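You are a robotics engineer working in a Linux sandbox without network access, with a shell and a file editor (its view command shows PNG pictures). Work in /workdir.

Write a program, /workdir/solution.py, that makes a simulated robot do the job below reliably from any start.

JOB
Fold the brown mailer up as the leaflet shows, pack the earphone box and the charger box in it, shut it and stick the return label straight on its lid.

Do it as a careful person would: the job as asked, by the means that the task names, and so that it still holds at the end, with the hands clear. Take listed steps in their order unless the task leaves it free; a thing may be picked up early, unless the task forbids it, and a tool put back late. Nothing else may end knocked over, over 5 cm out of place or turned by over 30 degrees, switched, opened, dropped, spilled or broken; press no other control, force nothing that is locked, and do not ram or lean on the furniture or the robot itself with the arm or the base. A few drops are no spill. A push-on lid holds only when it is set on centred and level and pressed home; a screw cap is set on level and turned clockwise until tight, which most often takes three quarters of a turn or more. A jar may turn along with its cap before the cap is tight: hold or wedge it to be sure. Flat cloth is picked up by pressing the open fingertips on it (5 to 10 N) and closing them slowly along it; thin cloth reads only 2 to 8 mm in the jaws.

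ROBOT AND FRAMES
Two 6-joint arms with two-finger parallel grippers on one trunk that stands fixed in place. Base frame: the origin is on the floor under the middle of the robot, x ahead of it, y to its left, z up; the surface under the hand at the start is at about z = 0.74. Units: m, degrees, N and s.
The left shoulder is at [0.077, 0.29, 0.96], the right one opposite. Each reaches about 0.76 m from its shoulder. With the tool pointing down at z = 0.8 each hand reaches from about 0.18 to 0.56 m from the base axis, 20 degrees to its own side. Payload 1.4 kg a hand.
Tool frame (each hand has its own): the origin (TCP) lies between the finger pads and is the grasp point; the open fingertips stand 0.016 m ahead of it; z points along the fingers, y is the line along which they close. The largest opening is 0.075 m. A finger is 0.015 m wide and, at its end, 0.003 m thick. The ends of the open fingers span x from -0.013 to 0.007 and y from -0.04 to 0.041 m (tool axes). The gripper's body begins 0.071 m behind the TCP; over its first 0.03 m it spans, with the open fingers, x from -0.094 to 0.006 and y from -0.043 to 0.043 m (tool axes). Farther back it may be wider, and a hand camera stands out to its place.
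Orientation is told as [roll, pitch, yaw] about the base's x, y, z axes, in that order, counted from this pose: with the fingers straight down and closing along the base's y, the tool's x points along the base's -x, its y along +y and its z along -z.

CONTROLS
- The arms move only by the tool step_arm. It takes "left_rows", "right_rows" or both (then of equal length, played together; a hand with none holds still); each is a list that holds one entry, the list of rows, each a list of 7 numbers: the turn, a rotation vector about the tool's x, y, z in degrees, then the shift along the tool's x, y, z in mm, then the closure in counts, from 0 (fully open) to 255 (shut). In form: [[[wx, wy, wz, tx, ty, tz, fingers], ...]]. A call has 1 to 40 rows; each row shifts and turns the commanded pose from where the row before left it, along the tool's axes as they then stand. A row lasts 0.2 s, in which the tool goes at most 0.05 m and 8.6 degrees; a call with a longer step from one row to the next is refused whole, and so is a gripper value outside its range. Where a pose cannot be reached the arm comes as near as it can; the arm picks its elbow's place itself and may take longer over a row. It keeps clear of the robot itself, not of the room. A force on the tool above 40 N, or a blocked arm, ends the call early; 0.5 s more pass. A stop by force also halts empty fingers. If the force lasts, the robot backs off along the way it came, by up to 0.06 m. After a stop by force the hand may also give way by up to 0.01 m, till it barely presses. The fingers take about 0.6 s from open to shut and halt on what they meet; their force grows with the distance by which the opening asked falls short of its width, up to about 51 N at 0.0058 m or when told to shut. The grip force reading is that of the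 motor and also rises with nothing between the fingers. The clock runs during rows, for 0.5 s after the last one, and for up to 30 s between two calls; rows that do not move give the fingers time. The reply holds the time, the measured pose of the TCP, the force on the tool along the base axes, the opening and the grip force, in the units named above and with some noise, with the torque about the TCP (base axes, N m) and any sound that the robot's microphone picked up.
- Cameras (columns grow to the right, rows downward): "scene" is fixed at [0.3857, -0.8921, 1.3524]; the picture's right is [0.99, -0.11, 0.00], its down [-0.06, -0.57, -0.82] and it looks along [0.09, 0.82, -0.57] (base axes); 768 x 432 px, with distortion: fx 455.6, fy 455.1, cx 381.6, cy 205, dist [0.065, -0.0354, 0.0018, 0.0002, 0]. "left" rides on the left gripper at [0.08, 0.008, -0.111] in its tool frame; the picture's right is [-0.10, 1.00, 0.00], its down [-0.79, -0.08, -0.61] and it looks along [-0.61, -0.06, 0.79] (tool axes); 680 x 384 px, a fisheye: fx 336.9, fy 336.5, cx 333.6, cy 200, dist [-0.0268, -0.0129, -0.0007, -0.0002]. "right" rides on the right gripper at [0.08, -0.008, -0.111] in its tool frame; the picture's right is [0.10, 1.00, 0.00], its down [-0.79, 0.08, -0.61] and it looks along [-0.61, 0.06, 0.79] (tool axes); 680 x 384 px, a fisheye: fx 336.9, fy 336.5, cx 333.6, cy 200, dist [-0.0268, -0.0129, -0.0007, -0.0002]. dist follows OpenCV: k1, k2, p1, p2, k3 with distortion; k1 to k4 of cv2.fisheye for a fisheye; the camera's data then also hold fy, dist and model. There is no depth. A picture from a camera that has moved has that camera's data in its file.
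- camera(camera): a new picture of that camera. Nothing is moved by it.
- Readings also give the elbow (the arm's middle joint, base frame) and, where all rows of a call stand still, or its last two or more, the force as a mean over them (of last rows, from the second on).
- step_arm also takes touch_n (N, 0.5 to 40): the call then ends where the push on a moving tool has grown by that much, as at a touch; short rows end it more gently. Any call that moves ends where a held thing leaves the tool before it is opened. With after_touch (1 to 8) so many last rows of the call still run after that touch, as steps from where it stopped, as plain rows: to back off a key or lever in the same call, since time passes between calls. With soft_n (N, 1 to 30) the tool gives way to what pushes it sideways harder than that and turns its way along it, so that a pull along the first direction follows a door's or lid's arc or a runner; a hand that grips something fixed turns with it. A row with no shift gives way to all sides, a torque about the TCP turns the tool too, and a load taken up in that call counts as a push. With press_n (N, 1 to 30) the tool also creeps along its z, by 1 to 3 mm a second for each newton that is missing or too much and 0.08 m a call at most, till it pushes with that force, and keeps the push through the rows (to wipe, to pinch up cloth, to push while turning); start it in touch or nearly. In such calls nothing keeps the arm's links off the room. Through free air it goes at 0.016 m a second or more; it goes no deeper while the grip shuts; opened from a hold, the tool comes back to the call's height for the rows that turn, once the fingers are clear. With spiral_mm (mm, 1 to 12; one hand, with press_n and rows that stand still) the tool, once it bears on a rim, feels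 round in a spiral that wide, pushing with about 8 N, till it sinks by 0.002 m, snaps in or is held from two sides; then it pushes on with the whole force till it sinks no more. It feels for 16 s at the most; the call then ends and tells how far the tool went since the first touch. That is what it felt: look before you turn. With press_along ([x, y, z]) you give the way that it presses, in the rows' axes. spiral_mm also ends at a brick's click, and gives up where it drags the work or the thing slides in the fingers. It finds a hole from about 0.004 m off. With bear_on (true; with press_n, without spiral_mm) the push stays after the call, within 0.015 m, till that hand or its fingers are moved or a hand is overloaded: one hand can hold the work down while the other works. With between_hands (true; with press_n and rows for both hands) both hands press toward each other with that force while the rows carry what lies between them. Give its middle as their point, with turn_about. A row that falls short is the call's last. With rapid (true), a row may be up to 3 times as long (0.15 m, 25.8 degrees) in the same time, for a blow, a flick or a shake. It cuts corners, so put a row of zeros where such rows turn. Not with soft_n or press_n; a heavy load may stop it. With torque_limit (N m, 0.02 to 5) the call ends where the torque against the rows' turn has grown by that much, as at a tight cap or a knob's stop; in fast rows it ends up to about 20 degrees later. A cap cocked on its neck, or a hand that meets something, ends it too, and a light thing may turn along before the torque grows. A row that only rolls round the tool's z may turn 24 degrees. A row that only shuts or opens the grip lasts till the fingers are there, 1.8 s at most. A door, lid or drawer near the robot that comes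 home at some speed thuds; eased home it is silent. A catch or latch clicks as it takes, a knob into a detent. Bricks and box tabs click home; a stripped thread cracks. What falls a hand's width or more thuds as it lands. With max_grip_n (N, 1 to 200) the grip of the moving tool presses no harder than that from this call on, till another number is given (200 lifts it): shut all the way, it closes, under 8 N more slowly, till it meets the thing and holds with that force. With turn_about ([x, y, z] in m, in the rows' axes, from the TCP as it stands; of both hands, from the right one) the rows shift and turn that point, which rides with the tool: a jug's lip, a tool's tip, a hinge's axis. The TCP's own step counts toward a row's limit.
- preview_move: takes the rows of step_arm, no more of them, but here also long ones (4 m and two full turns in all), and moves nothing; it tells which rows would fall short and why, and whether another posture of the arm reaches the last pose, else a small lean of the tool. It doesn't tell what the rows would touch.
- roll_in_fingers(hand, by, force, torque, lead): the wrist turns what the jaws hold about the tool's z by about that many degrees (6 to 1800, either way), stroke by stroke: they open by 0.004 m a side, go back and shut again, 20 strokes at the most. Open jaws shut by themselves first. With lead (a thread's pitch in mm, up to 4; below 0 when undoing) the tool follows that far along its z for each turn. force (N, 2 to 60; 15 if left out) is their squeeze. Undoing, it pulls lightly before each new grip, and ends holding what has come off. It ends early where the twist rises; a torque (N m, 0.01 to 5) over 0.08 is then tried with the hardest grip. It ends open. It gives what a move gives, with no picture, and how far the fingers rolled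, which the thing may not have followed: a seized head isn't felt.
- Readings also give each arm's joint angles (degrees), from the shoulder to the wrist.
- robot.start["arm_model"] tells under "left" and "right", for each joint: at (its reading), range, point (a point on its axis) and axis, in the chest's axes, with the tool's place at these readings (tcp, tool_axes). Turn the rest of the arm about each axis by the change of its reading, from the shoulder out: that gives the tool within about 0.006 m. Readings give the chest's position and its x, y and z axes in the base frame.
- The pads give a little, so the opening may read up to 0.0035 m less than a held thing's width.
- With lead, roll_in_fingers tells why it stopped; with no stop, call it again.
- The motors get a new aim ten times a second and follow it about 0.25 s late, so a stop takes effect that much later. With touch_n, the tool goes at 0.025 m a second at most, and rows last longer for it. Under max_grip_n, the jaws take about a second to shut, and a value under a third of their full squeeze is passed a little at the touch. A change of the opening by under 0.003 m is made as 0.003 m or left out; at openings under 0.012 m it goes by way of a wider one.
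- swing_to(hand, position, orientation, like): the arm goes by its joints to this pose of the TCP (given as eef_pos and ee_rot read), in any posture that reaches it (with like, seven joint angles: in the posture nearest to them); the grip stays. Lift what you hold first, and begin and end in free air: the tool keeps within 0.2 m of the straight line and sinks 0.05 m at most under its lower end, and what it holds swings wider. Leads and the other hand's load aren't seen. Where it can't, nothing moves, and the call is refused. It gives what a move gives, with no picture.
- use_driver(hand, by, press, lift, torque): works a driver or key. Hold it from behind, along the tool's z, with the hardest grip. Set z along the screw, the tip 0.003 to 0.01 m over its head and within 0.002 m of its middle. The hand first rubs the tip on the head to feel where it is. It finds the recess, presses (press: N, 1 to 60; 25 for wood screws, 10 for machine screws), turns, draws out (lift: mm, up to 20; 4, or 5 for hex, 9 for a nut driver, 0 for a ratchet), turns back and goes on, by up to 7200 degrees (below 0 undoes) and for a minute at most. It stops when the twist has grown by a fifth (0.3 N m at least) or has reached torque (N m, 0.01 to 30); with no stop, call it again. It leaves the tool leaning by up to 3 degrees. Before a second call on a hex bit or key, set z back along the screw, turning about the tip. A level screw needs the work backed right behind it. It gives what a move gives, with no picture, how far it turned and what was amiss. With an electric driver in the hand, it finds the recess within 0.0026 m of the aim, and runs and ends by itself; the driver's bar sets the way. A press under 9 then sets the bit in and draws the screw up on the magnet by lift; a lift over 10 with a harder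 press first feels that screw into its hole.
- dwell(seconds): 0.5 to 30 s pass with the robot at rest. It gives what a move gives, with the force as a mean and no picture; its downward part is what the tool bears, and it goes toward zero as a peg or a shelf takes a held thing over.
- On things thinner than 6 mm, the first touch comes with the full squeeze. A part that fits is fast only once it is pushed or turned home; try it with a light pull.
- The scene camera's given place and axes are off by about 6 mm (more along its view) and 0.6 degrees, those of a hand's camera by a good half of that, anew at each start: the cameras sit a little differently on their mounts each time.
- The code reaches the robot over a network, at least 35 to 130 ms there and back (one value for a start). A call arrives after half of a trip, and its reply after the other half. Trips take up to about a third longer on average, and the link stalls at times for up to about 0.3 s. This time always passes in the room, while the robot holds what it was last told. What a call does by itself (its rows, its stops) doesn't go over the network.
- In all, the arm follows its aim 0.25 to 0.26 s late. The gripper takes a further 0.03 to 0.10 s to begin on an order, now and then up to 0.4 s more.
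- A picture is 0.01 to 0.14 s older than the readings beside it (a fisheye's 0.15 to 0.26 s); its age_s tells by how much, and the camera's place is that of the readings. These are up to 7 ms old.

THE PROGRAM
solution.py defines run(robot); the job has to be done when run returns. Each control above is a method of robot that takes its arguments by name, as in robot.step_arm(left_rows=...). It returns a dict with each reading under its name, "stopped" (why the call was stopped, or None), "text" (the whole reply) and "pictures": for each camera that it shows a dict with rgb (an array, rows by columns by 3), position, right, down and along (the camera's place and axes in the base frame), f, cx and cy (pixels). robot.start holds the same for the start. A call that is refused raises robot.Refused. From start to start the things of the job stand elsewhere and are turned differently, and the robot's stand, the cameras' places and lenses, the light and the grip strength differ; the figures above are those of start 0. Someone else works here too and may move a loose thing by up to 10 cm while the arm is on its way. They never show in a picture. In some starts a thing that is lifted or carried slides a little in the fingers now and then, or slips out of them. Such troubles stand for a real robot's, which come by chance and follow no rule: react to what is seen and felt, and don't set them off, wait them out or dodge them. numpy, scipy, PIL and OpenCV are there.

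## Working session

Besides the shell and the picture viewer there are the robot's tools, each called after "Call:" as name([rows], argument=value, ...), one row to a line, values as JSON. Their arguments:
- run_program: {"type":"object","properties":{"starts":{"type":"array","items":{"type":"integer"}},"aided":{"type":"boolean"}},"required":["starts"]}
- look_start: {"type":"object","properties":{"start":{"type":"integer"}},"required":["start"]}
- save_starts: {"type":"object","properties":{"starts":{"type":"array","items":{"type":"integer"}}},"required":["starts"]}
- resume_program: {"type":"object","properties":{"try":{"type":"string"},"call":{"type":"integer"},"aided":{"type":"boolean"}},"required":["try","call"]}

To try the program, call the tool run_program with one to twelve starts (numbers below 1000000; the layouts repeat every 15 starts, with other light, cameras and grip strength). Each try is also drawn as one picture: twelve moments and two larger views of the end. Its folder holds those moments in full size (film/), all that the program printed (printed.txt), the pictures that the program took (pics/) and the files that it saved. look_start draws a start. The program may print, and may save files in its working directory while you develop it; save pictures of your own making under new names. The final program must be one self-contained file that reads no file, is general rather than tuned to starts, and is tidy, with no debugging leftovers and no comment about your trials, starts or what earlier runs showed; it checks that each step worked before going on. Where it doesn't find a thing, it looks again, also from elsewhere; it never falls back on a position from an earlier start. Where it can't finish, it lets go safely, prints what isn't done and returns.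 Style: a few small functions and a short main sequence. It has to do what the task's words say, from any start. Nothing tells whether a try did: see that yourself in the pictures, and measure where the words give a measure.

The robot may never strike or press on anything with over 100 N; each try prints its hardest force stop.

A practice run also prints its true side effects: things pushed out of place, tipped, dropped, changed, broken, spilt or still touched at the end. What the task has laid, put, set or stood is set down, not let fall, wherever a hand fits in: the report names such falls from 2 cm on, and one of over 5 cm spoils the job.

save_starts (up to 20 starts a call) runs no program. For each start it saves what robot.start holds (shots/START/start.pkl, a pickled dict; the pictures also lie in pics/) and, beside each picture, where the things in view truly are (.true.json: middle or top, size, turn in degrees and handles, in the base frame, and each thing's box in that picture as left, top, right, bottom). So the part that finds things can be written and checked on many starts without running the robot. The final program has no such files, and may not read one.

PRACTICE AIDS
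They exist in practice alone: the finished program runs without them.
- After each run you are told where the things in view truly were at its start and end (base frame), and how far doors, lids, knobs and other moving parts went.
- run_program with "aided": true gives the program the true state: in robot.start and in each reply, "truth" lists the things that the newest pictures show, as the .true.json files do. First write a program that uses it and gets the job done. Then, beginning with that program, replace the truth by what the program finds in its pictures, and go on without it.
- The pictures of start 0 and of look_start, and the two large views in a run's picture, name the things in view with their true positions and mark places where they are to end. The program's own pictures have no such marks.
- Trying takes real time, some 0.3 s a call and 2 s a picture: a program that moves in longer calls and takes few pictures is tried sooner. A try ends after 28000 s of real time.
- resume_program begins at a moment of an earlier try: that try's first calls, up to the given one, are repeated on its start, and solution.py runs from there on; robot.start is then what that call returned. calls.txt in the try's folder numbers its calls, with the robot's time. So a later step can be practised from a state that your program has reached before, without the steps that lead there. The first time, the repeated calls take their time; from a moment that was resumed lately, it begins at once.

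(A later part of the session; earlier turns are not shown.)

Call:
run_program(starts=[223,224,228,232], aided=true)

```text
start 223: the program ran to its end; ended at 524 s after 353 calls; force stops 1, the hardest at 40 N; side effects: none; picture: runs/080_start223/film.png
truly, at the start (base frame, m): brown mailer middle [0.267, -0.1, 0.741], turned -60.0 degrees; earphone box middle [0.33, 0.166, 0.749], turned 152.0 degrees; brown mailer inside top [0.27, -0.098, 0.743], turned -60.0 degrees; charger box middle [0.274, 0.266, 0.75], turned 148.0 degrees; return label middle [0.49, 0.195, 0.815], turned -73.0 degrees; brown mailer back wall middle [0.345, -0.055, 0.741], turned to -0.0 degrees (shut 90.0, open 0.0); brown mailer front wall middle [0.189, -0.144, 0.741], turned to 0.0 degrees (shut 90.0, open 0.0); brown mailer left outer wall middle [0.204, 0.011, 0.741], turned to -0.0 degrees (shut 90.0, open 0.0); brown mailer left back ear middle [0.287, 0.044, 0.741], turned to 0.0 degrees (shut 90.0, open 0.0); brown mailer left front ear middle [0.133, -0.043, 0.741], turned to -0.0 degrees (shut 90.0, open 0.0); brown mailer left wall top middle [0.186, 0.043, 0.741], turned to 0.0 degrees (shut 90.0, open 0.0); brown mailer right outer wall middle [0.329, -0.21, 0.741], turned to -0.0 degrees (shut 90.0, open 0.0); brown mailer right back ear middle [0.401, -0.156, 0.741], turned to 0.0 degrees (shut 90.0, open 0.0); brown mailer lid middle [0.422, -0.011, 0.741], turned to -0.0 degrees (shut 90.0, open 0.0); brown mailer right front ear middle [0.246, -0.243, 0.741], turned to -0.0 degrees (shut 90.0, open 0.0); brown mailer left inner wall middle [0.168, 0.074, 0.741], turned to 0.0 degrees (shut 90.0, open 0.0)
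truly, at the end (base frame, m): brown mailer middle [0.442, -0.214, 0.741], turned -112.0 degrees; earphone box middle [0.383, 0.281, 0.749], turned -179.0 degrees; brown mailer inside top [0.446, -0.215, 0.743], turned -112.0 degrees; charger box middle [0.274, 0.266, 0.75], turned 148.0 degrees; return label middle [0.49, 0.195, 0.815], turned -73.0 degrees; brown mailer right lid wing middle [0.457, -0.335, 0.863], turned to 0.1 degrees (shut 90.0, open 0.0); brown mailer right inner wall middle [0.366, -0.399, 0.742], turned to 0.0 degrees (shut 90.0, open 0.0); brown mailer right wall top middle [0.38, -0.365, 0.742], turned to 0.6 degrees (shut 90.0, open 0.0); brown mailer right outer wall middle [0.394, -0.331, 0.742], turned to 0.3 degrees (shut 90.0, open 0.0); brown mailer right back ear middle [0.437, -0.314, 0.775], turned to 79.3 degrees (shut 90.0, open 0.0); brown mailer right front ear middle [0.379, -0.286, 0.774], turned to 87.7 degrees (shut 90.0, open 0.0); green day flag middle [0.532, 0.393, 0.77], turned -90.0 degrees; brown mailer tuck flap middle [0.497, -0.236, 0.948], turned to 1.0 degrees (shut 90.0, open 0.0); label feeder middle [0.529, 0.207, 0.777], turned -73.0 degrees; orange day flag middle [0.532, 0.455, 0.77], turned -90.0 degrees; brown mailer lid middle [0.497, -0.237, 0.863], turned to 2.9 degrees (shut 90.0, open 0.0)
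truly, parts that move: brown mailer back wall turns from 90 (shut) to 0 (open) degrees: -0 at the start, -0 to 145.9 on the way, 87.2 at the end; brown mailer front wall turns from 90 (shut) to 0 (open) degrees: 0 at the start, 0 to 157.4 on the way, 90 at the end; brown mailer left outer wall turns from 90 (shut) to 0 (open) degrees: -0 at the start, -0.1 to 90.4 on the way, 89.8 at the end; brown mailer left back ear turns from 90 (shut) to 0 (open) degrees: 0 at the start, -19 to 134.6 on the way, 89.5 at the end; brown mailer left front ear turns from 90 (shut) to 0 (open) degrees: -0 at the start, -55.4 to 172 on the way, 89.5 at the end; brown mailer left wall top turns from 90 (shut) to 0 (open) degrees: 0 at the start, -0.6 to 99.1 on the way, 69.5 at the end; brown mailer right outer wall turns from 90 (shut) to 0 (open) degrees: -0 at the start, -0.1 to 0.8 on the way, 0.3 at the end; brown mailer right back ear turns from 90 (shut) to 0 (open) degrees: 0 at the start, -19 to 156.2 on the way, 79.3 at the end
gave up: fold the left side a move was stopped

start 224: the program ran to its end; ended at 724 s after 525 calls; force stops 0; side effects: none; picture: runs/080_start224/film.png
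truly, at the start (base frame, m): brown mailer middle [0.425, -0.273, 0.741], turned -68.0 degrees; earphone box middle [0.393, 0.068, 0.749], turned 163.0 degrees; brown mailer inside top [0.429, -0.272, 0.743], turned -68.0 degrees; charger box middle [0.495, 0.078, 0.75], turned 115.0 degrees; return label middle [0.678, 0.036, 0.815], turned -88.0 degrees; brown mailer left front ear middle [0.299, -0.201, 0.741], turned to -0.0 degrees (shut 90.0, open 0.0); brown mailer left outer wall middle [0.377, -0.156, 0.741], turned to -0.0 degrees (shut 90.0, open 0.0); brown mailer front wall middle [0.342, -0.307, 0.741], turned to 0.0 degrees (shut 90.0, open 0.0); brown mailer left wall top middle [0.363, -0.122, 0.741], turned to 0.0 degrees (shut 90.0, open 0.0); brown mailer left inner wall middle [0.349, -0.088, 0.741], turned to 0.0 degrees (shut 90.0, open 0.0); brown mailer left back ear middle [0.463, -0.133, 0.741], turned to 0.0 degrees (shut 90.0, open 0.0); brown mailer back wall middle [0.508, -0.239, 0.741], turned to -0.0 degrees (shut 90.0, open 0.0); brown mailer right front ear middle [0.387, -0.413, 0.741], turned to -0.0 degrees (shut 90.0, open 0.0); brown mailer right outer wall middle [0.474, -0.39, 0.741], turned to -0.0 degrees (shut 90.0, open 0.0); brown mailer left lid wing middle [0.549, -0.106, 0.741], turned to 0.0 degrees (shut 90.0, open 0.0); brown mailer right back ear middle [0.551, -0.346, 0.741], turned to 0.0 degrees (shut 90.0, open 0.0)
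truly, at the end (base frame, m): return label middle [0.42, -0.098, 0.809], turned -94.0 degrees; brown mailer right wall top middle [0.411, -0.167, 0.809], turned to 80.9 degrees (shut 90.0, open 0.0); brown mailer right outer wall middle [0.41, -0.171, 0.775], turned to 89.7 degrees (shut 90.0, open 0.0); brown mailer right inner wall middle [0.411, -0.164, 0.777], turned to 98.4 degrees (shut 90.0, open 0.0); brown mailer right lid wing middle [0.413, -0.154, 0.782], turned to 103.1 degrees (shut 90.0, open 0.0); brown mailer lid middle [0.419, -0.077, 0.806], turned to 91.5 degrees (shut 90.0, open 0.0); brown mailer front wall middle [0.362, -0.072, 0.775], turned to 89.4 degrees (shut 90.0, open 0.0); brown mailer back wall middle [0.474, -0.082, 0.775], turned to 90.9 degrees (shut 90.0, open 0.0); brown mailer left wall top middle [0.427, 0.012, 0.809], turned to 83.4 degrees (shut 90.0, open 0.0); brown mailer left outer wall middle [0.427, 0.016, 0.775], turned to 89.6 degrees (shut 90.0, open 0.0); brown mailer left inner wall middle [0.426, 0.009, 0.776], turned to 95.9 degrees (shut 90.0, open 0.0); orange day flag middle [0.682, 0.355, 0.77], turned -90.0 degrees; green day flag middle [0.682, 0.293, 0.77], turned -90.0 degrees; purple day flag middle [0.682, 0.417, 0.77], turned -90.0 degrees
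truly, parts that move: brown mailer left front ear turns from 90 (shut) to 0 (open) degrees: -0 at the start, -45.5 to 164.3 on the way, 89.5 at the end; brown mailer left outer wall turns from 90 (shut) to 0 (open) degrees: -0 at the start, -0.3 to 90.4 on the way, 89.6 at the end; brown mailer front wall turns from 90 (shut) to 0 (open) degrees: 0 at the start, 0 to 154.2 on the way, 89.4 at the end; brown mailer left wall top turns from 90 (shut) to 0 (open) degrees: 0 at the start, -0.6 to 99.2 on the way, 83.4 at the end; brown mailer left inner wall turns from 90 (shut) to 0 (open) degrees: 0 at the start, 0 to 99.1 on the way, 95.9 at the end; brown mailer left back ear turns from 90 (shut) to 0 (open) degrees: 0 at the start, -18.1 to 147.1 on the way, 89.5 at the end; brown mailer back wall turns from 90 (shut) to 0 (open) degrees: -0 at the start, -0 to 145.5 on the way, 90.9 at the end; brown mailer right front ear turns from 90 (shut) to 0 (open) degrees: -0 at the start, -45.5 to 169 on the way, 89.5 at the end

start 228: the program ran to its end; ended at 291 s after 186 calls; force stops 0; side effects: none; picture: runs/080_start228/film.png
truly, at the start (base frame, m): brown mailer middle [0.429, -0.144, 0.741], turned -165.0 degrees; earphone box middle [0.317, 0.134, 0.749], turned 61.0 degrees; brown mailer inside top [0.43, -0.148, 0.743], turned -165.0 degrees; charger box middle [0.433, 0.066, 0.75], turned 119.0 degrees; return label middle [0.537, 0.072, 0.815], turned -86.0 degrees; brown mailer right outer wall middle [0.306, -0.177, 0.741], turned to -0.0 degrees (shut 90.0, open 0.0); brown mailer right back ear middle [0.341, -0.259, 0.741], turned to 0.0 degrees (shut 90.0, open 0.0); brown mailer right wall top middle [0.271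, -0.186, 0.741], turned to -0.0 degrees (shut 90.0, open 0.0); brown mailer right inner wall middle [0.236, -0.195, 0.741], turned to -0.0 degrees (shut 90.0, open 0.0); brown mailer right front ear middle [0.295, -0.088, 0.741], turned to -0.0 degrees (shut 90.0, open 0.0); brown mailer back wall middle [0.452, -0.231, 0.741], turned to -0.0 degrees (shut 90.0, open 0.0); brown mailer front wall middle [0.406, -0.058, 0.741], turned to 0.0 degrees (shut 90.0, open 0.0); brown mailer right lid wing middle [0.372, -0.344, 0.741], turned to 0.0 degrees (shut 90.0, open 0.0); brown mailer lid middle [0.475, -0.317, 0.741], turned to -0.0 degrees (shut 90.0, open 0.0); brown mailer left back ear middle [0.563, -0.2, 0.741], turned to 0.0 degrees (shut 90.0, open 0.0); brown mailer left outer wall middle [0.552, -0.112, 0.741], turned to -0.0 degrees (shut 90.0, open 0.0)
truly, at the end (base frame, m): brown mailer middle [0.374, -0.254, 0.761], turned -97.0 degrees; earphone box middle [0.337, 0.205, 0.749], turned -40.0 degrees; brown mailer inside top [0.378, -0.254, 0.761], turned -97.0 degrees; charger box middle [0.459, 0.205, 0.75], turned 163.0 degrees; return label middle [0.537, 0.072, 0.815], turned -86.0 degrees; brown mailer right inner wall middle [0.349, -0.452, 0.762], turned to 0.3 degrees (shut 90.0, open 0.0); brown mailer right wall top middle [0.354, -0.416, 0.761], turned to 0.5 degrees (shut 90.0, open 0.0); brown mailer right front ear middle [0.277, -0.357, 0.792], turned to 0.2 degrees (shut 90.0, open 0.0); brown mailer right outer wall middle [0.358, -0.38, 0.761], turned to 0.1 degrees (shut 90.0, open 0.0); brown mailer right back ear middle [0.444, -0.378, 0.742], turned to 0.4 degrees (shut 90.0, open 0.0); brown mailer front wall middle [0.291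, -0.243, 0.792], turned to 0.1 degrees (shut 90.0, open 0.0); brown mailer right lid wing middle [0.535, -0.381, 0.742], turned to 0.3 degrees (shut 90.0, open 0.0); brown mailer back wall middle [0.46, -0.264, 0.742], turned to 19.9 degrees (shut 90.0, open 0.0); green day flag middle [0.632, 0.343, 0.77], turned -90.0 degrees; orange day flag middle [0.632, 0.405, 0.77], turned -90.0 degrees; purple day flag middle [0.632, 0.467, 0.77], turned -90.0 degrees
truly, parts that move: brown mailer right outer wall turns from 90 (shut) to 0 (open) degrees: -0 at the start, -1.2 to 0.1 on the way, 0.1 at the end; brown mailer right back ear turns from 90 (shut) to 0 (open) degrees: 0 at the start, 0 to 5.6 on the way, 0.4 at the end; brown mailer right wall top turns from 90 (shut) to 0 (open) degrees: -0 at the start, -0 to 0.5 on the way, 0.5 at the end; brown mailer right inner wall turns from 90 (shut) to 0 (open) degrees: -0 at the start, -0 to 0.3 on the way, 0.3 at the end; brown mailer right front ear turns from 90 (shut) to 0 (open) degrees: -0 at the start, -0 to 0.2 on the way, 0.2 at the end; brown mailer back wall turns from 90 (shut) to 0 (open) degrees: -0 at the start, -0 to 48.8 on the way, 19.9 at the end; brown mailer front wall turns from 90 (shut) to 0 (open) degrees: 0 at the start, 0 to 0.2 on the way, 0.1 at the end; brown mailer right lid wing turns from 90 (shut) to 0 (open) degrees: 0 at the start, 0 to 0.3 on the way, 0.3 at the end
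gave up: crease the back wall a move was stopped

start 232: the program ran to its end; ended at 343 s after 231 calls; force stops 0; side effects: none; picture: runs/080_start232/film.png
truly, at the start (base frame, m): brown mailer middle [0.441, -0.231, 0.741], turned -48.0 degrees; earphone box middle [0.361, 0.089, 0.749], turned -93.0 degrees; brown mailer inside top [0.444, -0.228, 0.743], turned -48.0 degrees; charger box middle [0.452, 0.084, 0.75], turned 148.0 degrees; return label middle [0.624, 0.099, 0.815], turned -120.0 degrees; brown mailer left front ear middle [0.298, -0.204, 0.741], turned to -0.0 degrees (shut 90.0, open 0.0); brown mailer front wall middle [0.374, -0.291, 0.741], turned to 0.0 degrees (shut 90.0, open 0.0); brown mailer left outer wall middle [0.356, -0.136, 0.741], turned to -0.0 degrees (shut 90.0, open 0.0); brown mailer left wall top middle [0.331, -0.109, 0.741], turned to -0.0 degrees (shut 90.0, open 0.0); brown mailer left inner wall middle [0.307, -0.082, 0.741], turned to 0.0 degrees (shut 90.0, open 0.0); brown mailer left back ear middle [0.43, -0.086, 0.741], turned to 0.0 degrees (shut 90.0, open 0.0); brown mailer back wall middle [0.508, -0.17, 0.741], turned to -0.0 degrees (shut 90.0, open 0.0); brown mailer right front ear middle [0.451, -0.376, 0.741], turned to -0.0 degrees (shut 90.0, open 0.0); brown mailer right outer wall middle [0.525, -0.325, 0.741], turned to -0.0 degrees (shut 90.0, open 0.0); brown mailer right wall top middle [0.55, -0.353, 0.741], turned to 0.0 degrees (shut 90.0, open 0.0); brown mailer right back ear middle [0.583, -0.257, 0.741], turned to 0.0 degrees (shut 90.0, open 0.0)
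truly, at the end (base frame, m): brown mailer middle [0.38, -0.199, 0.755], turned -89.0 degrees; earphone box middle [0.529, 0.16, 0.749], turned -100.0 degrees; brown mailer inside top [0.384, -0.199, 0.756], turned -89.0 degrees; charger box middle [0.367, 0.158, 0.75], turned 99.0 degrees; return label middle [0.624, 0.099, 0.815], turned -120.0 degrees; brown mailer right front ear middle [0.322, -0.311, 0.803], turned to -35.4 degrees (shut 90.0, open 0.0); brown mailer right inner wall middle [0.384, -0.4, 0.755], turned to 0.1 degrees (shut 90.0, open 0.0); brown mailer right wall top middle [0.384, -0.363, 0.755], turned to 0.1 degrees (shut 90.0, open 0.0); brown mailer right outer wall middle [0.383, -0.326, 0.755], turned to 0.0 degrees (shut 90.0, open 0.0); brown mailer right back ear middle [0.469, -0.313, 0.742], turned to 0.5 degrees (shut 90.0, open 0.0); brown mailer front wall middle [0.334, -0.2, 0.8], turned to 92.3 degrees (shut 90.0, open 0.0); brown mailer right lid wing middle [0.559, -0.302, 0.743], turned to 1.2 degrees (shut 90.0, open 0.0); brown mailer left inner wall middle [0.375, 0.001, 0.755], turned to 0.3 degrees (shut 90.0, open 0.0); brown mailer back wall middle [0.468, -0.197, 0.742], turned to 14.4 degrees (shut 90.0, open 0.0); orange day flag middle [0.682, 0.355, 0.77], turned -90.0 degrees; green day flag middle [0.682, 0.293, 0.77], turned -90.0 degrees
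truly, parts that move: brown mailer left front ear turns from 90 (shut) to 0 (open) degrees: -0 at the start, -61.4 to 0.1 on the way, -35.4 at the end; brown mailer front wall turns from 90 (shut) to 0 (open) degrees: 0 at the start, -0.2 to 159.3 on the way, 92.3 at the end; brown mailer left outer wall turns from 90 (shut) to 0 (open) degrees: -0 at the start, -0.9 to -0 on the way, -0 at the end; brown mailer left wall top turns from 90 (shut) to 0 (open) degrees: -0 at the start, -0.5 to 0.1 on the way, -0.4 at the end; brown mailer left inner wall turns from 90 (shut) to 0 (open) degrees: 0 at the start, 0 to 0.7 on the way, 0.3 at the end; brown mailer left back ear turns from 90 (shut) to 0 (open) degrees: 0 at the start, 0 to 0.8 on the way, 0.7 at the end; brown mailer back wall turns from 90 (shut) to 0 (open) degrees: -0 at the start, -0 to 48 on the way, 14.4 at the end; brown mailer right front ear turns from 90 (shut) to 0 (open) degrees: -0 at the start, -61.4 to 0.2 on the way, -35.4 at the end
gave up: stand the back wall up the mailer is not to be seen
```

```bash
cd /workdir; cat job.py
```

```text
import contextlib
import re
from see import *

# ---------------------------------------------------------------- moving and looking
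FAST = dict(speed=45, spin=8)
WIDE = dict(slide=(20, 5), reaches=(40, 30, 20, 12, 8, 5, 4, 4))
FREE = np.zeros(6)


class Hand(Arm):
    """An arm that works at the mailer. In the places given to it, +X is the mailer's side that is its own.

    A waypoint is a pose of the tool with the force and torque that it is to push with there."""

    def __init__(self, start, side):
        super().__init__(start, side)
        self.flip = np.diag([-self.sign, 1, 1.])
        self.box, self.shift = np.eye(4), np.zeros(3)

    def at(self, x, y, z, yaw=0, pitch=0, lean=0, finger=0, push=(0, 0, 0), twist=(0, 0, 0), roll=0, box=None):
        """A waypoint: a fingertip at (x, y, z) mm, the wrist pitched toward the camera and leaning outward."""
        R = rx(roll) @ rz(yaw) @ ry(lean) @ rx(pitch) @ NATURAL
        p = (np.array([x, y, z]) - R @ (6.5, -finger, 16)) * MM
        torque = np.cross(R @ (6.5, -finger, 0) * MM, push) + twist
        box = self.box if box is None else box
        M, B = pose(self.flip @ R @ np.diag([1, -self.sign, 1]), self.flip @ p), box[:3, :3] @ self.flip
        return box @ M, np.r_[B @ push, -self.sign * B @ torque]

    def over(self, place, z, push=(0, 0, 0), pitch=0):
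        """A waypoint z mm over a place on the table, with the tool tilted as far as the reach asks."""
        x, y = place[:2] - self.points[0, :2]
        pitch = max(pitch, np.interp(np.hypot(x, y), [.3, .45, .66], [0, 15, 45]))
        box = on_table(*place[:2], np.degrees(np.arctan2(y, x)) - 90)
        return self.at(0, 0, z, pitch=pitch, push=self.flip @ box[:3, :3].T @ push, box=box)

    def tip(self, finger=0, M=None):
        M = self.now if M is None else M
        return self.flip @ apply(inv(self.box) @ M, (.0065, self.sign * finger * MM, .016)) / MM

    def route(self, waypoints, speed, spin):
        steps, (A, a) = [], (self.goal, self.push)
        for B, b in waypoints:
            count = int(np.ceil(max(np.linalg.norm(B[:3, 3] - A[:3, 3]) / MM / speed, np.linalg.norm(b - a) / 4,
                                    np.degrees(np.linalg.norm(turn_of(B @ inv(A)))) / spin, 1)))
            steps += [(blend(A, B, t), a + (b - a) * t) for t in np.arange(1, count + 1) / count]
            A, a = B, b
        return steps

    def home(self):
        aside = max(.33, self.sign * self.box[1, 3] + .28)
        return pose(ry(-10) @ DOWN, (.31, self.sign * aside, .97)), FREE

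    def stay(self):
        return self.goal, self.push

    def lifted(self, z):
        """The waypoint straight over the present one, with the fingertips at least z mm high."""
        return raised(self.stay(), max(0, z - self.tip()[2]))

    def shifted(self, x, y, z):
        return pose(p=self.box[:3, :3] @ self.flip @ (x, y, z) * MM) @ self.goal, FREE


def on_table(x, y, yaw):
    return pose(rz(yaw), (x, y, TABLE))


def raised(waypoint, by):
    return pose(p=(0, 0, by * MM)) @ waypoint[0], FREE


def counts(opening):
    return int(round(SHUT * (1 - min(opening, 75) / 75)))


def arc(angle):
    """The unit vectors along and across a panel that is folded by this angle: (outward, up) each."""
    c, s = np.cos(np.radians(angle)), np.sin(np.radians(angle))
    return np.array([c, s]), np.array([-s, c])


def require(condition, trouble):
    if not condition:
        raise Failed(trouble)


class Job:
    """The robot, and what it knows of the table and of the mailer's pose and creases."""

    def __init__(self, robot):
        self.robot, self.site = robot, Site()
        self.hands = self.left, self.right = Hand(robot.start, 'left'), Hand(robot.start, 'right')
        self.white = {name: table_colour(picture) for name, picture in robot.start['pictures'].items()}
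        self.box, self.angles, self.done, self.heard, self.stops = np.eye(4), {}, set(), '', []
        self.carried = self.closing = self.grasp = None

    def call(self, name, **arguments):
        reply = getattr(self.robot, name)(**arguments)
        self.reply = reply  #dev
        self.heard += ''.join(re.findall('heard: .*', reply['text']))
        for hand in self.hands:
            hand.read(reply)
        return reply

    def move(self, paths, speed=30, spin=5., **options):
        """Takes each hand along its waypoints, together."""
        steps = {hand: hand.route(waypoints, speed, spin) for hand, waypoints in paths.items()}
        count, done = max(map(len, steps.values())), 0
        while done < count:
            rows, belongs, before = {hand: [] for hand in steps}, [], [dict(vars(hand)) for hand in self.hands]
            try:
                while done < count and len(belongs) < 34:
                    moves = {hand: hand.advance(*path[min(done, len(path) - 1)]) for hand, path in steps.items()}
                    self.worst = max(self.worst, *(hand.shortfall for hand in steps))  #dev
                    require(all(hand.shortfall < .04 for hand in steps), 'a place is out of reach')
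                    parts = 1 + int(max(max(np.linalg.norm(S[:3, 3]) / .048, np.linalg.norm(turn_of(S)) / .145) for S in moves.values()))
                    belongs += [done] * parts
                    done += 1
                    for hand, S in moves.items():
                        rows[hand] += hand.rows(S, parts)
                reply = self.call('step_arm', **{hand.side + '_rows': [r] for hand, r in rows.items()}, **options)
            except (Failed, self.robot.Refused) as refusal:
                for hand, state in zip(self.hands, before):
                    vars(hand).update(state)
                raise Failed(str(refusal)) from None
            if reply['stopped']:
                for hand in self.hands:
                    steps.setdefault(hand, [hand.stay()])
                    hand.take_up()
                if 'left the tool' not in reply['text']:
                    self.stops += [hand.now for hand in paths]
                    raise Stopped('a move was stopped')
                done = belongs[int(re.search(r'stopped in row (\d+)', reply['text'])[1]) - 1] if 'stopped in row' in reply['text'] else done - 1
            elif 'out of reach' in reply['text']:
                for hand in steps:
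                    if hand.side + ' hand out of reach' in reply['text']:
                        hand.guess_aim()

    def go(self, hand, *waypoints, grip=None, **options):
        if grip is not None:
            hand.grip = grip
        self.move({hand: waypoints}, **options)

    def insist(self, hand, waypoints, holder=None, **options):
        """Goes from waypoint to waypoint; the arms stiffen by as much as they are off their places."""
        if holder:
            holder.extra, holder.wanted = holder.extra + holder.wanted - holder.q, holder.q
        for waypoint in waypoints:
            self.move({hand: [waypoint], **({holder: [holder.stay()]} if holder else {})}, **options)
            for h in filter(None, (hand, holder)):
                h.extra = np.clip(h.extra + .7 * (h.wanted - h.q), -EFFORT, EFFORT)

    def relax(self):
        self.left.extra, self.right.extra = np.zeros((2, 6))

    def swing(self, hand, q):
        """Takes the arm through free air to these joint angles; its commanded pose is then known anew."""
        M = hand.fk(q)
        self.call('swing_to', hand=hand.side, position=M[:3, 3].tolist(), like=np.insert(np.degrees(q), 2, 0).tolist(),
                  orientation=Rotation.from_matrix(M[:3, :3] @ DOWN).as_euler('xyz', degrees=True).tolist())
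        hand.take_up()
        hand.aim, hand.wanted, hand.unsure = M, q, False

    def picture(self, name):
        """A new picture, in colours relative to the table's, with the camera's pose."""
        picture, hand = self.robot.camera(camera=name)['pictures'][name], getattr(self, name, None)
        rgb, camera = picture['rgb'] / self.white[name], camera_pose(picture)
        if hand:
            camera = hand.now @ hand.mount
            rgb[hidden(picture, hand)] = np.nan
        return {**picture, 'raw': picture['rgb'], 'rgb': rgb, 'pose': camera}

    def view(self, hand):
        """A picture from a hand that has come to rest."""
        for _ in range(4):
            before = hand.reading
            self.go(hand, hand.stay())
            if np.linalg.norm((hand.reading - before)[:3, 3]) < 1.5 * MM:
                break
        if not hand.push.any() and not hand.extra.any() and (hand.unsure or np.linalg.norm((hand.now - hand.goal)[:3, 3]) > 9 * MM):
            self.tell(hand, 'DESYNC')  #dev
            with contextlib.suppress(self.robot.Refused):
                self.swing(hand, hand.wanted)
        return self.picture(hand.side)

    def place(self, box):
        """Takes the mailer to lie there, and carries over what each hand had found of its own error."""
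        for hand in self.hands:
            hand.box = box @ inv(self.box) @ hand.box
        self.box = box

    def look(self, hand, loose=None, slide=(2, 1), reaches=(16, 10, 6, 4, 4)):
        """Finds the mailer anew, as this hand has to reach for it, and measures the loose creases.

        Each loose crease comes with the degrees that it may be off, or with the angles about which it may stand."""
        picture, loose = self.view(hand), loose or {}
        choices = {name: angles for name, angles in loose.items() if isinstance(angles, tuple)}
        loose = {**loose, **dict.fromkeys(choices, 8)}

        def fit(box, angles):
            return (box, *track(picture, inv(box) @ picture['pose'], angles, loose, (3, .8), slide, reaches))

        def better(*fits):
            return max(fits, key=lambda f: f[4] * f[5])

        best = fit(self.box, {**self.angles, **{name: angles[0] for name, angles in choices.items()}})
        for name, angles in choices.items():
            best = better(best, *[fit(self.box, {**best[3], name: angle}) for angle in angles[1:]])
        if best[5] < .45 and slide == WIDE['slide']:
            other = fit(find_mailer(picture, best[3], self.box)[1], best[3])
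            other = better(other, fit(other[0] @ other[2], best[3]))
            self.note('second guess', best[4:], other[4:], other[0][:2, 3] / MM, heading(other[0]))  #dev
            best = other if other[4] * other[5] > 1.7 * best[4] * best[5] and other[5] > .4 else best
        box, seen, slid, angles, count, share = best
        self.fit = count, share  #dev
        if count < 40 or share < .28:
            return False
        self.place(box @ slid)
        R, tip = self.box[:3, :3], apply(hand.now, (0, 0, .016))
        hand.box = pose(R, tip - R @ apply(seen @ inv(picture['pose']), tip))
        self.angles = angles
        return True

    def watch(self, hand, loose):
        """Measures the loose creases while the other hand is at work, and leaves the mailer's pose as that hand knows it."""
        known = self.box, self.left.box, self.right.box
        seen = self.look(hand, loose, **WIDE)
        self.box, self.left.box, self.right.box = known
        return seen

    def sight(self, hand, *waypoints, loose=None, grip=None):
        """Goes to a place near the mailer and finds the mailer from there; follows it if it has moved."""
        self.go(hand, *waypoints, grip=grip, speed=38, spin=7)
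        for _ in range(3):
            local = inv(hand.box) @ hand.goal
            if not self.look(hand, loose, **WIDE):
                raise Lost('the mailer is not to be seen')
            if np.linalg.norm((hand.box @ local - hand.goal)[:3, 3]) < 18 * MM:
                return
            self.go(hand, (hand.box @ local, FREE))

    def find_anew(self):
        """Looks for the mailer all over the table, with every camera."""
        pictures = [self.picture(name) for name in ('scene', 'left', 'right')]
        score, box = max((find_mailer(picture, self.angles, self.box, 60) for picture in pictures), key=lambda found: found[0])
        self.note('anew %.2f' % score, box[:2, 3] / MM, round(heading(box)), self.where())  #dev
        if score > .35:
            self.place(box)

    def outline(self):
        """Points on the mailer's edges as it is now folded, in its own frame."""
        return carry(self.angles, OWNER, RIM)[::2]
```

```bash
cd /workdir; sed -n 1,345p ops.py
```

```text
from plan import *

# ---------------------------------------------------------------- front wall, back wall and ears
HOLDS = {'left': (205, 35, 26), 'right': (150, 30, 14)}
PRIES = {'back': ((111, 120.5), 1, 64, 26, 8, 3.1), 'front': ((45, -123), -1, 66.5, 21, 3.5, 3.8)}
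EARS = {'front': ((-55, 75, 28, -16), (-25, 75, 28, -22), (-6, 75, 28, -26), (20, 75, 35, -24), (50, 75, 44, -16),
                  (80, 60, 44, 16), (105, 60, 44, 18), (130, 60, 42, 24), (158, 60, 35, 24)),
        'back': ((-40, -20, -10, 48), (-10, -20, -10, 48), (20, -30, -10, 48), (50, -40, -8, 42),
                 (80, -45, -5, 40), (105, -45, 0, 40), (130, -45, 6, 40), (158, -45, 8, 40))}


def on_side(hand, z, force=0):
    """The waypoint of both open fingertips on the blank's flat side."""
    x, pitch, _ = HOLDS[hand.side]
    return hand.at(x, 0, z, 90, pitch, push=(0, 0, -force))


def hold(job, hand):
    """Presses the blank to the table, unless the hand does so already."""
    if not hand.push.any():
        job.sight(hand, on_side(hand, 90), grip=OPEN)
        job.go(hand, *[on_side(hand, z, f) for z, f in ((25, 0), (14, 0), (9, 0), (5, 0), (3, 1), (3, 2), (3, 4), (3, HOLDS[hand.side][2]))], speed=20)


def let_go(job, hand, rise=70):
    job.go(hand, hand.shifted(0, 0, 0), hand.shifted(0, 0, rise))


def prying(hand, wall, z=0, angle=0, down=0, twist=0, beyond=None):
    """The waypoint of a hand with one fingertip in a wall's crease and the other at its cut edge, or wide open and some mm beyond it."""
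    edge, side, width, *_ = PRIES[wall]
    way, span = np.array([0, side, 0]), width if beyond is None else 75
    return hand.at(*((*edge, 3 + z) - way * (span - (beyond or 0))), yaw=90, lean=-side * angle, finger=-side * span / 2,
                   push=(0, 0, -down), twist=np.cross(way, (0, 0, twist)))


def grip_wall(job, wall, beyond):
    """Stands the fingers astride a flat wall, shares the push between them and grips; gives the hand's dip and its push."""
    def at(z=0, **how):
        return prying(hand, wall, z, -dip, **how)

    hand, (_, side, width, press, _, dip) = job.right, PRIES[wall]
    job.sight(hand, at(105, beyond=beyond), at(45, beyond=beyond), grip=OPEN)
    job.go(hand, at(12, beyond=beyond))
    job.look(hand, reaches=(8, 5, 4, 4))
    while press > 13 and hand.room(hand.bent(*at(down=press, twist=-.2))) < -4:
        press -= 2
    job.go(hand, *[at(z, down=f, twist=t, beyond=beyond) for z, f, t in ((8, 0, 0), (5, 0, 0), (2, 0, 0), (0, 2, -.07), (0, 4, -.2))])
    job.go(hand, *[at(down=4, twist=-.2)] * 2, grip=counts(width), max_grip_n=200)
    for _ in range(4):
        job.go(hand, *[at(down=press, twist=-.2)] * 2)
        on_edge = side * hand.box[:3, 0] @ hand.torque / (press * width * MM / 2) + .4
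        job.note('dip %.1f on edge %.2f' % (dip, on_edge - .4), press, hand.tip(side * width / 2), hand.tip(-side * width / 2), hand.box[:3, :3].T @ hand.force)  #dev
        if abs(on_edge) < .35:
            break
        dip -= .4 * on_edge
    job.go(hand, hand.stay(), hand.stay(), grip=SHUT, max_grip_n=min(12, .6 * press))
    job.tell(hand, 'edge', side * hand.opening * 500)  #dev
    return dip, press


def pry(job, wall):
    """Grips a flat wall between its crease and its edge and tips the hand over, till the wall stays clear of the table."""
    def at(z=0, angle=0, **how):
        return prying(hand, wall, z, angle - dip, **how)

    hand, (_, side, width, _, beyond, _) = job.right, PRIES[wall]
    hold(job, job.left)
    for _ in range(3):
        dip, press = grip_wall(job, wall, beyond)
        short, light = width - hand.opening / MM, min(press, 18)
        if short > 7:
            beyond += 2.5 if short > 14 else -2.5
            job.go(hand, at(), at(), at(40), grip=OPEN)
            continue
        job.go(hand, *[at(0, a, down=np.interp(a, [10, 35], [press, light]), twist=.33 * min(1, a / 15)) for a in range(5, 51, 5)], spin=6)
        job.tell(hand, 'top', side * hand.opening * 500)  #dev
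        job.go(hand, *[at(0, a, down=light, twist=.33 * (a - 28) / 25) for a in range(48, 27, -5)], spin=6)
        job.go(hand, at(0, 28, down=9), grip=counts(width + 5))
        job.go(hand, at(0, 28), at(60, 23))
        job.sight(hand, hand.at(130, 0, 110, 70, 20), loose={wall: (16, 2)})
        if job.angles[wall] > 9:
            return
    raise Failed(f'the {wall} wall does not come up')


def on_wall(hand, wall, angle, load=0., out=0., down=0):
    """The waypoint of a finger that hooks a wall (the back wall by a wing) and pushes it over the base."""
    u, n = arc(angle)
    if wall == 'back':
        way, rim, r, slope, bite = 1, 164, np.interp(angle, [90, 110, 130], [144, 105, 57]), np.interp(angle, [25, 90], [106, 90]), 3
        x, turned = np.interp(angle, [90, 115], [90, 45]), dict(pitch=slope - 90, lean=np.interp(angle, [60, 120, 140], [28, 38, 25]))
    else:
        way, rim, r, slope, bite = -1, 67, np.interp(angle, [15, 40, 85, 110], [54, 50, 50, 57]), 90, 4
        x, turned = -20, dict(yaw=90, pitch=15, finger=-37.5)
    y, z = (56.5, 1.5) + rim * u - (rim - r) * arc(max(angle, slope))[0] - np.interp(angle, [40, 90], [0, 2]) * n + (out, 0)
    force = load * .26 / (r * MM) * n - np.interp(angle, [45, 90], [bite, 0]) * u * (out == 0) - (0, down)
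    return hand.at(x, way * y, z, push=(0, way * force[0], force[1]), **turned)


def fold_wall(job, wall, gap, force):
    """Pushes a wall far over the base, so that it stands about upright when it has sprung back."""
    def at(angle, load=0., **how):
        return on_wall(hand, wall, angle, load, **how)

    hand, first, last, rest = job.right, job.angles[wall], 146, 81
    job.go(hand, raised(at(first, out=gap), 35), at(first, out=gap), at(first, out=gap / 2), at(first), at(first), speed=25, max_grip_n=200)
    job.tell(hand, 'bite', -37.5 * (hand.grip == OPEN))  #dev
    job.go(hand, *[at(a, min(1, (a - first) / (14 + .6 * first))) for a in np.arange(first + 4, last, 6)], at(last, 1), *[at(last, 1, down=10)] * 2, speed=20)
    level = hand.tip()[2]
    with contextlib.suppress(Stopped):
        for down in range(13, force + 1, 3):
            sunk = level - hand.tip()[2] - .3 * (down - 13)
            job.go(hand, *[at(last + np.clip(sunk, 0, 9) + 3, 1, down=down)] * 2)
    job.tell(hand, 'over %d %.1f' % (down, sunk), -37.5 * (hand.grip == OPEN)); job.ang('', ('left',))  #dev
    job.go(hand, *[at(a, min(1, (a - rest) / 20), out=.1) for a in np.linspace(last, rest, 8)], at(rest, out=12), raised(at(rest, out=12), 60), speed=25)
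    job.angles.update({wall: rest, **{f'{side} {wall} ear': -30 if wall == 'front' else -8 for side in HOLDS}})


def fold_front(job):
    hand = job.right
    hold(job, job.left)
    job.sight(hand, hand.at(40, -90, 110, 90, 15), loose={'front': 4}, grip=OPEN)
    fold_wall(job, 'front', 7, 31)
    job.sight(hand, hand.at(120, -20, 130, 70, 20), loose={'front': (81, 55, 25), 'right front ear': 15, 'left front ear': 15})
    require(job.angles['front'] > 68, 'the front wall does not stand')


def fold_back(job):
    hand = job.right
    hold(job, job.left)
    job.sight(hand, hand.at(120, 50, 130), hand.at(150, 160, 100, 0, 25, 20), loose={'back': 4}, grip=SHUT)
    job.go(hand, raised(on_wall(hand, 'back', job.angles['back'], out=10), 45), max_grip_n=200)
    job.look(hand, {'back': 4})
    fold_wall(job, 'back', 10, 13)
    job.sight(hand, hand.at(220, 80, 185, 0, 18, 20), hand.at(230, 0, 150, 65, 30), hand.at(190, 0, 100, 75, 30), loose={'back': (78, 55, 25), 'lid': 3, 'front': 4})
    require(job.angles['back'] > 62, 'the back wall does not stand')


def on_ear(hand, end, angle, force=0., out=0, up=0):
    """The waypoint of a fingertip that pushes an ear low down, where its wall is hardly loaded."""
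    way, table, (u, n) = (1 if end == 'back' else -1), np.array(EARS[end]), arc(angle)
    x, y = 38 * u - 5 * n
    turned = [np.interp(angle, table[:, 0], column) for column in table.T[1:]]
    return hand.at(90 + x + out, way * (58.5 - y), 10 + up, *turned, push=(force * n[0], -way * force * n[1], 0))


def fold_ears(job, side):
    """Sweeps both ears of a side far in, while the other hand holds the blank."""
    hand, holder = job.hands if side == 'left' else job.hands[::-1]
    hold(job, holder)
    if hand.push.any():
        let_go(job, hand)
    job.sight(hand, hand.at(190, 0, 100, 75, 30), loose={'back': 6, 'front': 4})
    for end in ('back', 'front'):
        def at(angle, force=0., **how):
            return on_ear(hand, end, angle, force, **how)

        first, aside = EARS[end][0][0], 40 * (end == 'back')
        job.go(hand, at(first, out=10 + aside, up=100), at(first, out=aside, up=40), at(first), grip=SHUT, speed=35, spin=7, max_grip_n=200)
        job.go(hand, *[at(a, np.interp(a, [-15, 15], [0, 2])) for a in np.linspace(first, 158, 15)], at(158, 2), spin=6)
        job.ang('ear', (hand.side,))  #dev
        job.go(hand, *[at(a, np.interp(a, [90, 158], [0, 1.8])) for a in (140, 120, 100, 80)], at(80, out=20, up=10), at(80, out=50, up=70), spin=7)
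        job.angles[f'{side} {end} ear'] = 80
    ears = {f'{side} {end} ear': (80, 0) for end in EARS}
    job.sight(hand, hand.at(190, 0, 120, 75, 30), loose={'back': (68, 52), 'front': 6, **dict.fromkeys(ears, 8)})
    job.ang('ears', (hand.side,))  #dev


# ---------------------------------------------------------------- side walls

def on_front(hand, wall=90, up=0, down=0):
    """The waypoint of a pinch on the front wall from above."""
    box = hand.box @ pose(p=(0, 0, up * MM)) @ hinged(rx(90 - wall), (0, -56.5, 1.5))
    return hand.at(50, -56.5, 36, 90, 30, push=(0, 0, -down), box=box)


def square_front(job):
    """Pinches the front wall and sets it upright."""
    hand = job.right
    job.sight(hand, on_front(hand, 85, up=70), loose={'back': 8, 'front': 8}, grip=counts(44))
    wall = job.angles['front']
    job.go(hand, on_front(hand, wall, up=40), on_front(hand, wall), on_front(hand, wall), max_grip_n=200)
    job.go(hand, *[hand.stay()] * 4, grip=SHUT)
    job.go(hand, on_front(hand, wall, down=4), *[on_front(hand, 93, down=6)] * 2, on_front(hand))
    job.go(hand, on_front(hand), on_front(hand), on_front(hand, up=80), grip=counts(44))
    job.angles['front'] = 89


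def on_lid(hand, wall=90, out=0, down=0, upright=False):
    """The waypoint of a pinch on the lid from the side."""
    y, z = (56.5, 1.5) + 134 * arc(wall)[0]
    return hand.at(77 + out, y, z + .3 * out, 90, 52, push=(0, 0, -down), roll=0 if upright else wall - 90)


def take_lid(job, hand):
    """Pinches the lid and stands the back wall up by it."""
    job.sight(hand, hand.at(190, 10, 160, 72, 42), on_lid(hand, job.angles['back'], 75, upright=True), loose={'back': 8, 'front': 4}, grip=OPEN)
    wall = job.angles['back']
    job.go(hand, *[on_lid(hand, wall + 3, out, upright=True) for out in (65, 0)], max_grip_n=200)
    job.go(hand, *[on_lid(hand, a) for a in np.linspace((wall + 84) / 2, 84, 5)], grip=SHUT)
    job.tell(hand, 'pinch')  #dev
    require(hand.opening > MM, 'the lid is not held')
    job.angles['back'] = 84


def rising(hand, outer, bend, load=0., out=0, opening=0):
    """The waypoint of a finger that pushes on the inner wall, for these angles of the side's creases."""
    u, n = arc(outer + bend)
    x, z = (93.3, 1.5) + 70.4 * arc(outer)[0] + 67 * u - 22 * arc(max(outer + bend, 56))[0] - 1.5 * n + (out, 0)
    return hand.at(x, -6, z, 0, 35, 45, -3 - opening / 2, (load * n[0], 0, load * n[1]))


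def astride(hand, z, opening, lean=0, inward=0., down=0.):
    """The waypoint of a hand whose outer fingertip lies on the upright side wall."""
    return hand.at(95, -6, z, 0, 35, lean, opening / 2, (-inward, 0, -down))


def tilted(hand, waypoint, tilt, up):
    """The waypoint of a hand that holds the mailer, tilted about the hand's own side and lifted."""
    lifted = pose(p=(0, 0, up * MM)) @ hinged(ry(-hand.sign * tilt), (-hand.sign * 95, 0, 0))
    return hand.box @ lifted @ inv(hand.box) @ waypoint[0], FREE


def raise_side(job, hand, holder, pressed):
    """Lifts the mailer, sets its side down on a finger and pushes that side upright."""
    held, beside = holder.stay(), rising(hand, 9, 11, out=35)
    job.sight(hand, raised(beside, 90), loose={'back': 4}, grip=SHUT)
    job.move({hand: [rising(hand, 9, 11, out=35)], holder: [tilted(holder, held, 4, 52)]}, speed=15, spin=3, max_grip_n=200)
    job.ang('tilt', (hand.side,))  #dev
    job.go(hand, rising(hand, 9, 11, out=10), *[rising(hand, 9, 11)] * 2)
    job.move({hand: [rising(hand, 9, 11, f) for f in (0, 0, .5, 1, 1.5)], holder: [tilted(holder, held, t, 13 * t) for t in (3, 2, 1, 0)] + [pressed]})
    job.go(hand, *[rising(hand, a, 18, 2.2) for a in (15, 24, 33, 42)], speed=20)
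    job.tell(hand, 'half', -3); job.ang('', (hand.side,))  #dev
    job.go(hand, *[rising(hand, a, 18, f, opening=width) for a, f, width in (
        (46, 2.3, 25), (50, 2.3, 50), (55, 2.4, 64), (64, 2.4, 64), (73, 2.4, 64), (82, 2.4, 64), (90, 2.4, 64))], speed=20, grip=counts(64))
    job.go(hand, rising(hand, 91, 32, 3, opening=64), rising(hand, 91, 45, 3, opening=64), astride(hand, 55, 64, 45, 3, 1), speed=14)
    job.tell(hand, 'span', 32); job.ang('', (hand.side,))  #dev


def latch_side(job, hand):
    """Rolls the inner wall over the ears, squeezes the two layers together and drags the tabs down into their slots."""
    job.heard = ''
    for z, opening, lean, down in ((55, 64, 30, 2.5), (54, 64, 15, 2.5), (50, 58, 4, 2.5), (42, 50, 0, 2.5), (30, 42, 0, 2), (20, 36, 0, 1), (20, 26, 0, 0), (20, 16, 0, -1)):
        job.go(hand, *[astride(hand, z, opening, lean, 1.5 * (z > 25), down)] * 2, grip=counts(opening))
        if opening in (50, 26): job.tell(hand, 'astride', opening / 2); job.ang('', (hand.side,))  #dev
    job.go(hand, *[astride(hand, 22, 9, down=-1)] * 3, grip=SHUT, max_grip_n=200)
    job.tell(hand, 'squeeze', 5); job.ang('', (hand.side,))  #dev
    job.go(hand, *[astride(hand, 22, 9)] * 3, max_grip_n=9)
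    for down in (12, 16, 20, 23):
        if job.heard.count('click') < 2:
            job.go(hand, *[astride(hand, 20, 9, down=down)] * 2)
            job.tell(hand, 'press', 5); job.ang('', (hand.side,))  #dev
    job.go(hand, astride(hand, 20, 9))
    latched = job.heard.count('click') > 1
    angles = (90, 81, 99, 90, 90) if latched else (50, 32, 63, 88, 88)
    job.angles.update({f'{hand.side} {name}': a for name, a in zip(('outer', 'top', 'inner', 'front ear', 'back ear'), angles)})
    require(latched, f'the {hand.side} tabs have not clicked home')


def grip_side(job, hand):
    """Grips a finished side wall, unless the hand does so already."""
    if hand.grip != SHUT:
        job.sight(hand, hand.at(200, -6, 150, 0, 35, 30), astride(hand, 110, 24, 10), grip=counts(24))
        job.go(hand, astride(hand, 80, 24), astride(hand, 32, 24), astride(hand, 32, 24), speed=20)
        job.go(hand, *[astride(hand, 32, 9)] * 3, grip=SHUT, max_grip_n=200)
    require(5 < hand.opening / MM < 13, 'the side wall is not held')


def leave_side(job, hand):
    z = hand.tip(0, hand.goal)[2]
    job.go(hand, astride(hand, z, 24), astride(hand, z, 24), astride(hand, 110, 24, 10), hand.at(210, -6, 140, 0, 35, 30), grip=counts(24), max_grip_n=200)


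def fold_left_side(job):
    left, right = job.hands
    for hand in job.hands:
        if hand.push.any():
            let_go(job, hand, 100)
    job.go(left, left.home(), **FAST)
    target, gain = best_pose(job, side_work(job), job.outline(), BEARING[:4], job.box, BOXES)
    if gain > 8:
        job.go(right, right.home(), **FAST)
        slide(job, np.array([blend(job.box, target, t) for t in np.linspace(0, 1, 9)]), SIDE_SPOTS)
        job.go(left, left.home(), **FAST)
    square_front(job)
    take_lid(job, right)
    raise_side(job, left, right, on_lid(right, 84, down=8))
    job.go(right, on_lid(right, 92, down=8))
    latch_side(job, left)
    job.angles['back'] = 89
    job.go(left, astride(left, 20, 16), astride(left, 32, 16), grip=counts(20), max_grip_n=200)
    job.go(left, *[astride(left, 32, 9)] * 3, grip=SHUT)
    job.go(right, on_lid(right, 86))
    job.go(right, on_lid(right, 86), on_lid(right, 86, 75, upright=True), right.at(220, 0, 130, 45, 35, 20), grip=counts(40))


def fold_right_side(job):
    left, right = job.hands
    grip_side(job, left)
    raise_side(job, right, left, astride(left, 32, 9, down=8))
    latch_side(job, right)
    job.angles.update(front=89, back=90)
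    leave_side(job, right)
    job.go(left, astride(left, 32, 9))


# ---------------------------------------------------------------- packing
SLOTS = {'earphone box': -31, 'charger box': 31}


def bring_round(job):
    """Carries the open mailer by its side wall to where it can be packed and shut."""
    left, right = job.hands
    grip_side(job, left)
    job.sight(right, right.at(210, -6, 140, 0, 35, 30), loose={'lid': 3})
    job.go(right, right.home(), **FAST)
    target, _ = best_pose(job, closing_work(job), job.outline(), BEARING[:4], CLOSING, BOXES)
    held = inv(job.box) @ left.goal
    job.go(left, *[raised((box @ held, FREE), up) for box, up in ((job.box, 0), (job.box, 30), (target, 30), (target, 8), (target, 0))],
           speed=15, spin=3, max_grip_n=30)
    job.place(target)
    leave_side(job, left)
    job.sight(left, left.stay(), loose={'lid': 3})
    job.closing = target
    require(not strayed(job), 'the mailer has not come round')


def strayed(job):
    return np.linalg.norm(apply(job.box, BEARING[:4]) - apply(job.closing, BEARING[:4]), axis=1).max() > .05


def find_at(job, hand, name, height):
    """The score and the pose of a small box near the fingers whose underside is this many mm over the table."""
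    picture, tip = job.view(hand), apply(hand.now, (0, 0, .016))[:2]
    return find({**picture, 'pose': pose(p=(0, 0, -height * MM)) @ picture['pose']}, name, (tip - .1, tip + .1))


def pack(job, name):
    hand, things, x = job.left, job.site.things, SLOTS[name]
    if strayed(job):
        bring_round(job)
    for _ in range(5):
        ends = np.array([things[name], things[name] @ pose(rz(180))])
        costs = grasp_cost(job, name, ends, PACKING)
```

```bash
cd /workdir; cat sm.sh; sh sm.sh 080
```

```text
# summary of a run's logs
for d in runs/$1_*; do echo "$d: $(grep -c . $d/log.txt) lines, last done: $(grep DONE $d/log.txt | tail -1 | cut -c9-70)"; grep "FAILED\|Traceback\|Error" $d/log.txt | cut -c1-170; done
runs/080_start223: 139 lines, last done: turn the left ears in (cpu 1) resume at 228 t 345.1
!! FAILED 277 a move was stopped ['fold_left_side:288', 'raise_side:232', 'move:37', 'move:133']
!! FAILED 342 a move was stopped ['fold_left_side:290', 'latch_side:252', 'go:143', 'move:37', 'move:133']
runs/080_start224: 206 lines, last done: 
runs/080_start228: 65 lines, last done: lay the blank out (cpu 12) resume at 131 t 191.7
!! FAILED 148 a move was stopped ['pry:76', 'go:143', 'move:37', 'move:133']
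!! FAILED 175 a move was stopped ['pry:76', 'go:143', 'move:37', 'move:133']
runs/080_start232: 87 lines, last done: stand the front wall up (cpu 2) resume at 183 t 272.5
!! FAILED 203 the back wall does not stand ['fold_back:137', 'require:85']
!! FAILED 217 the mailer is not to be seen ['fold_back:131', 'hold:21', 'sight:238']
```

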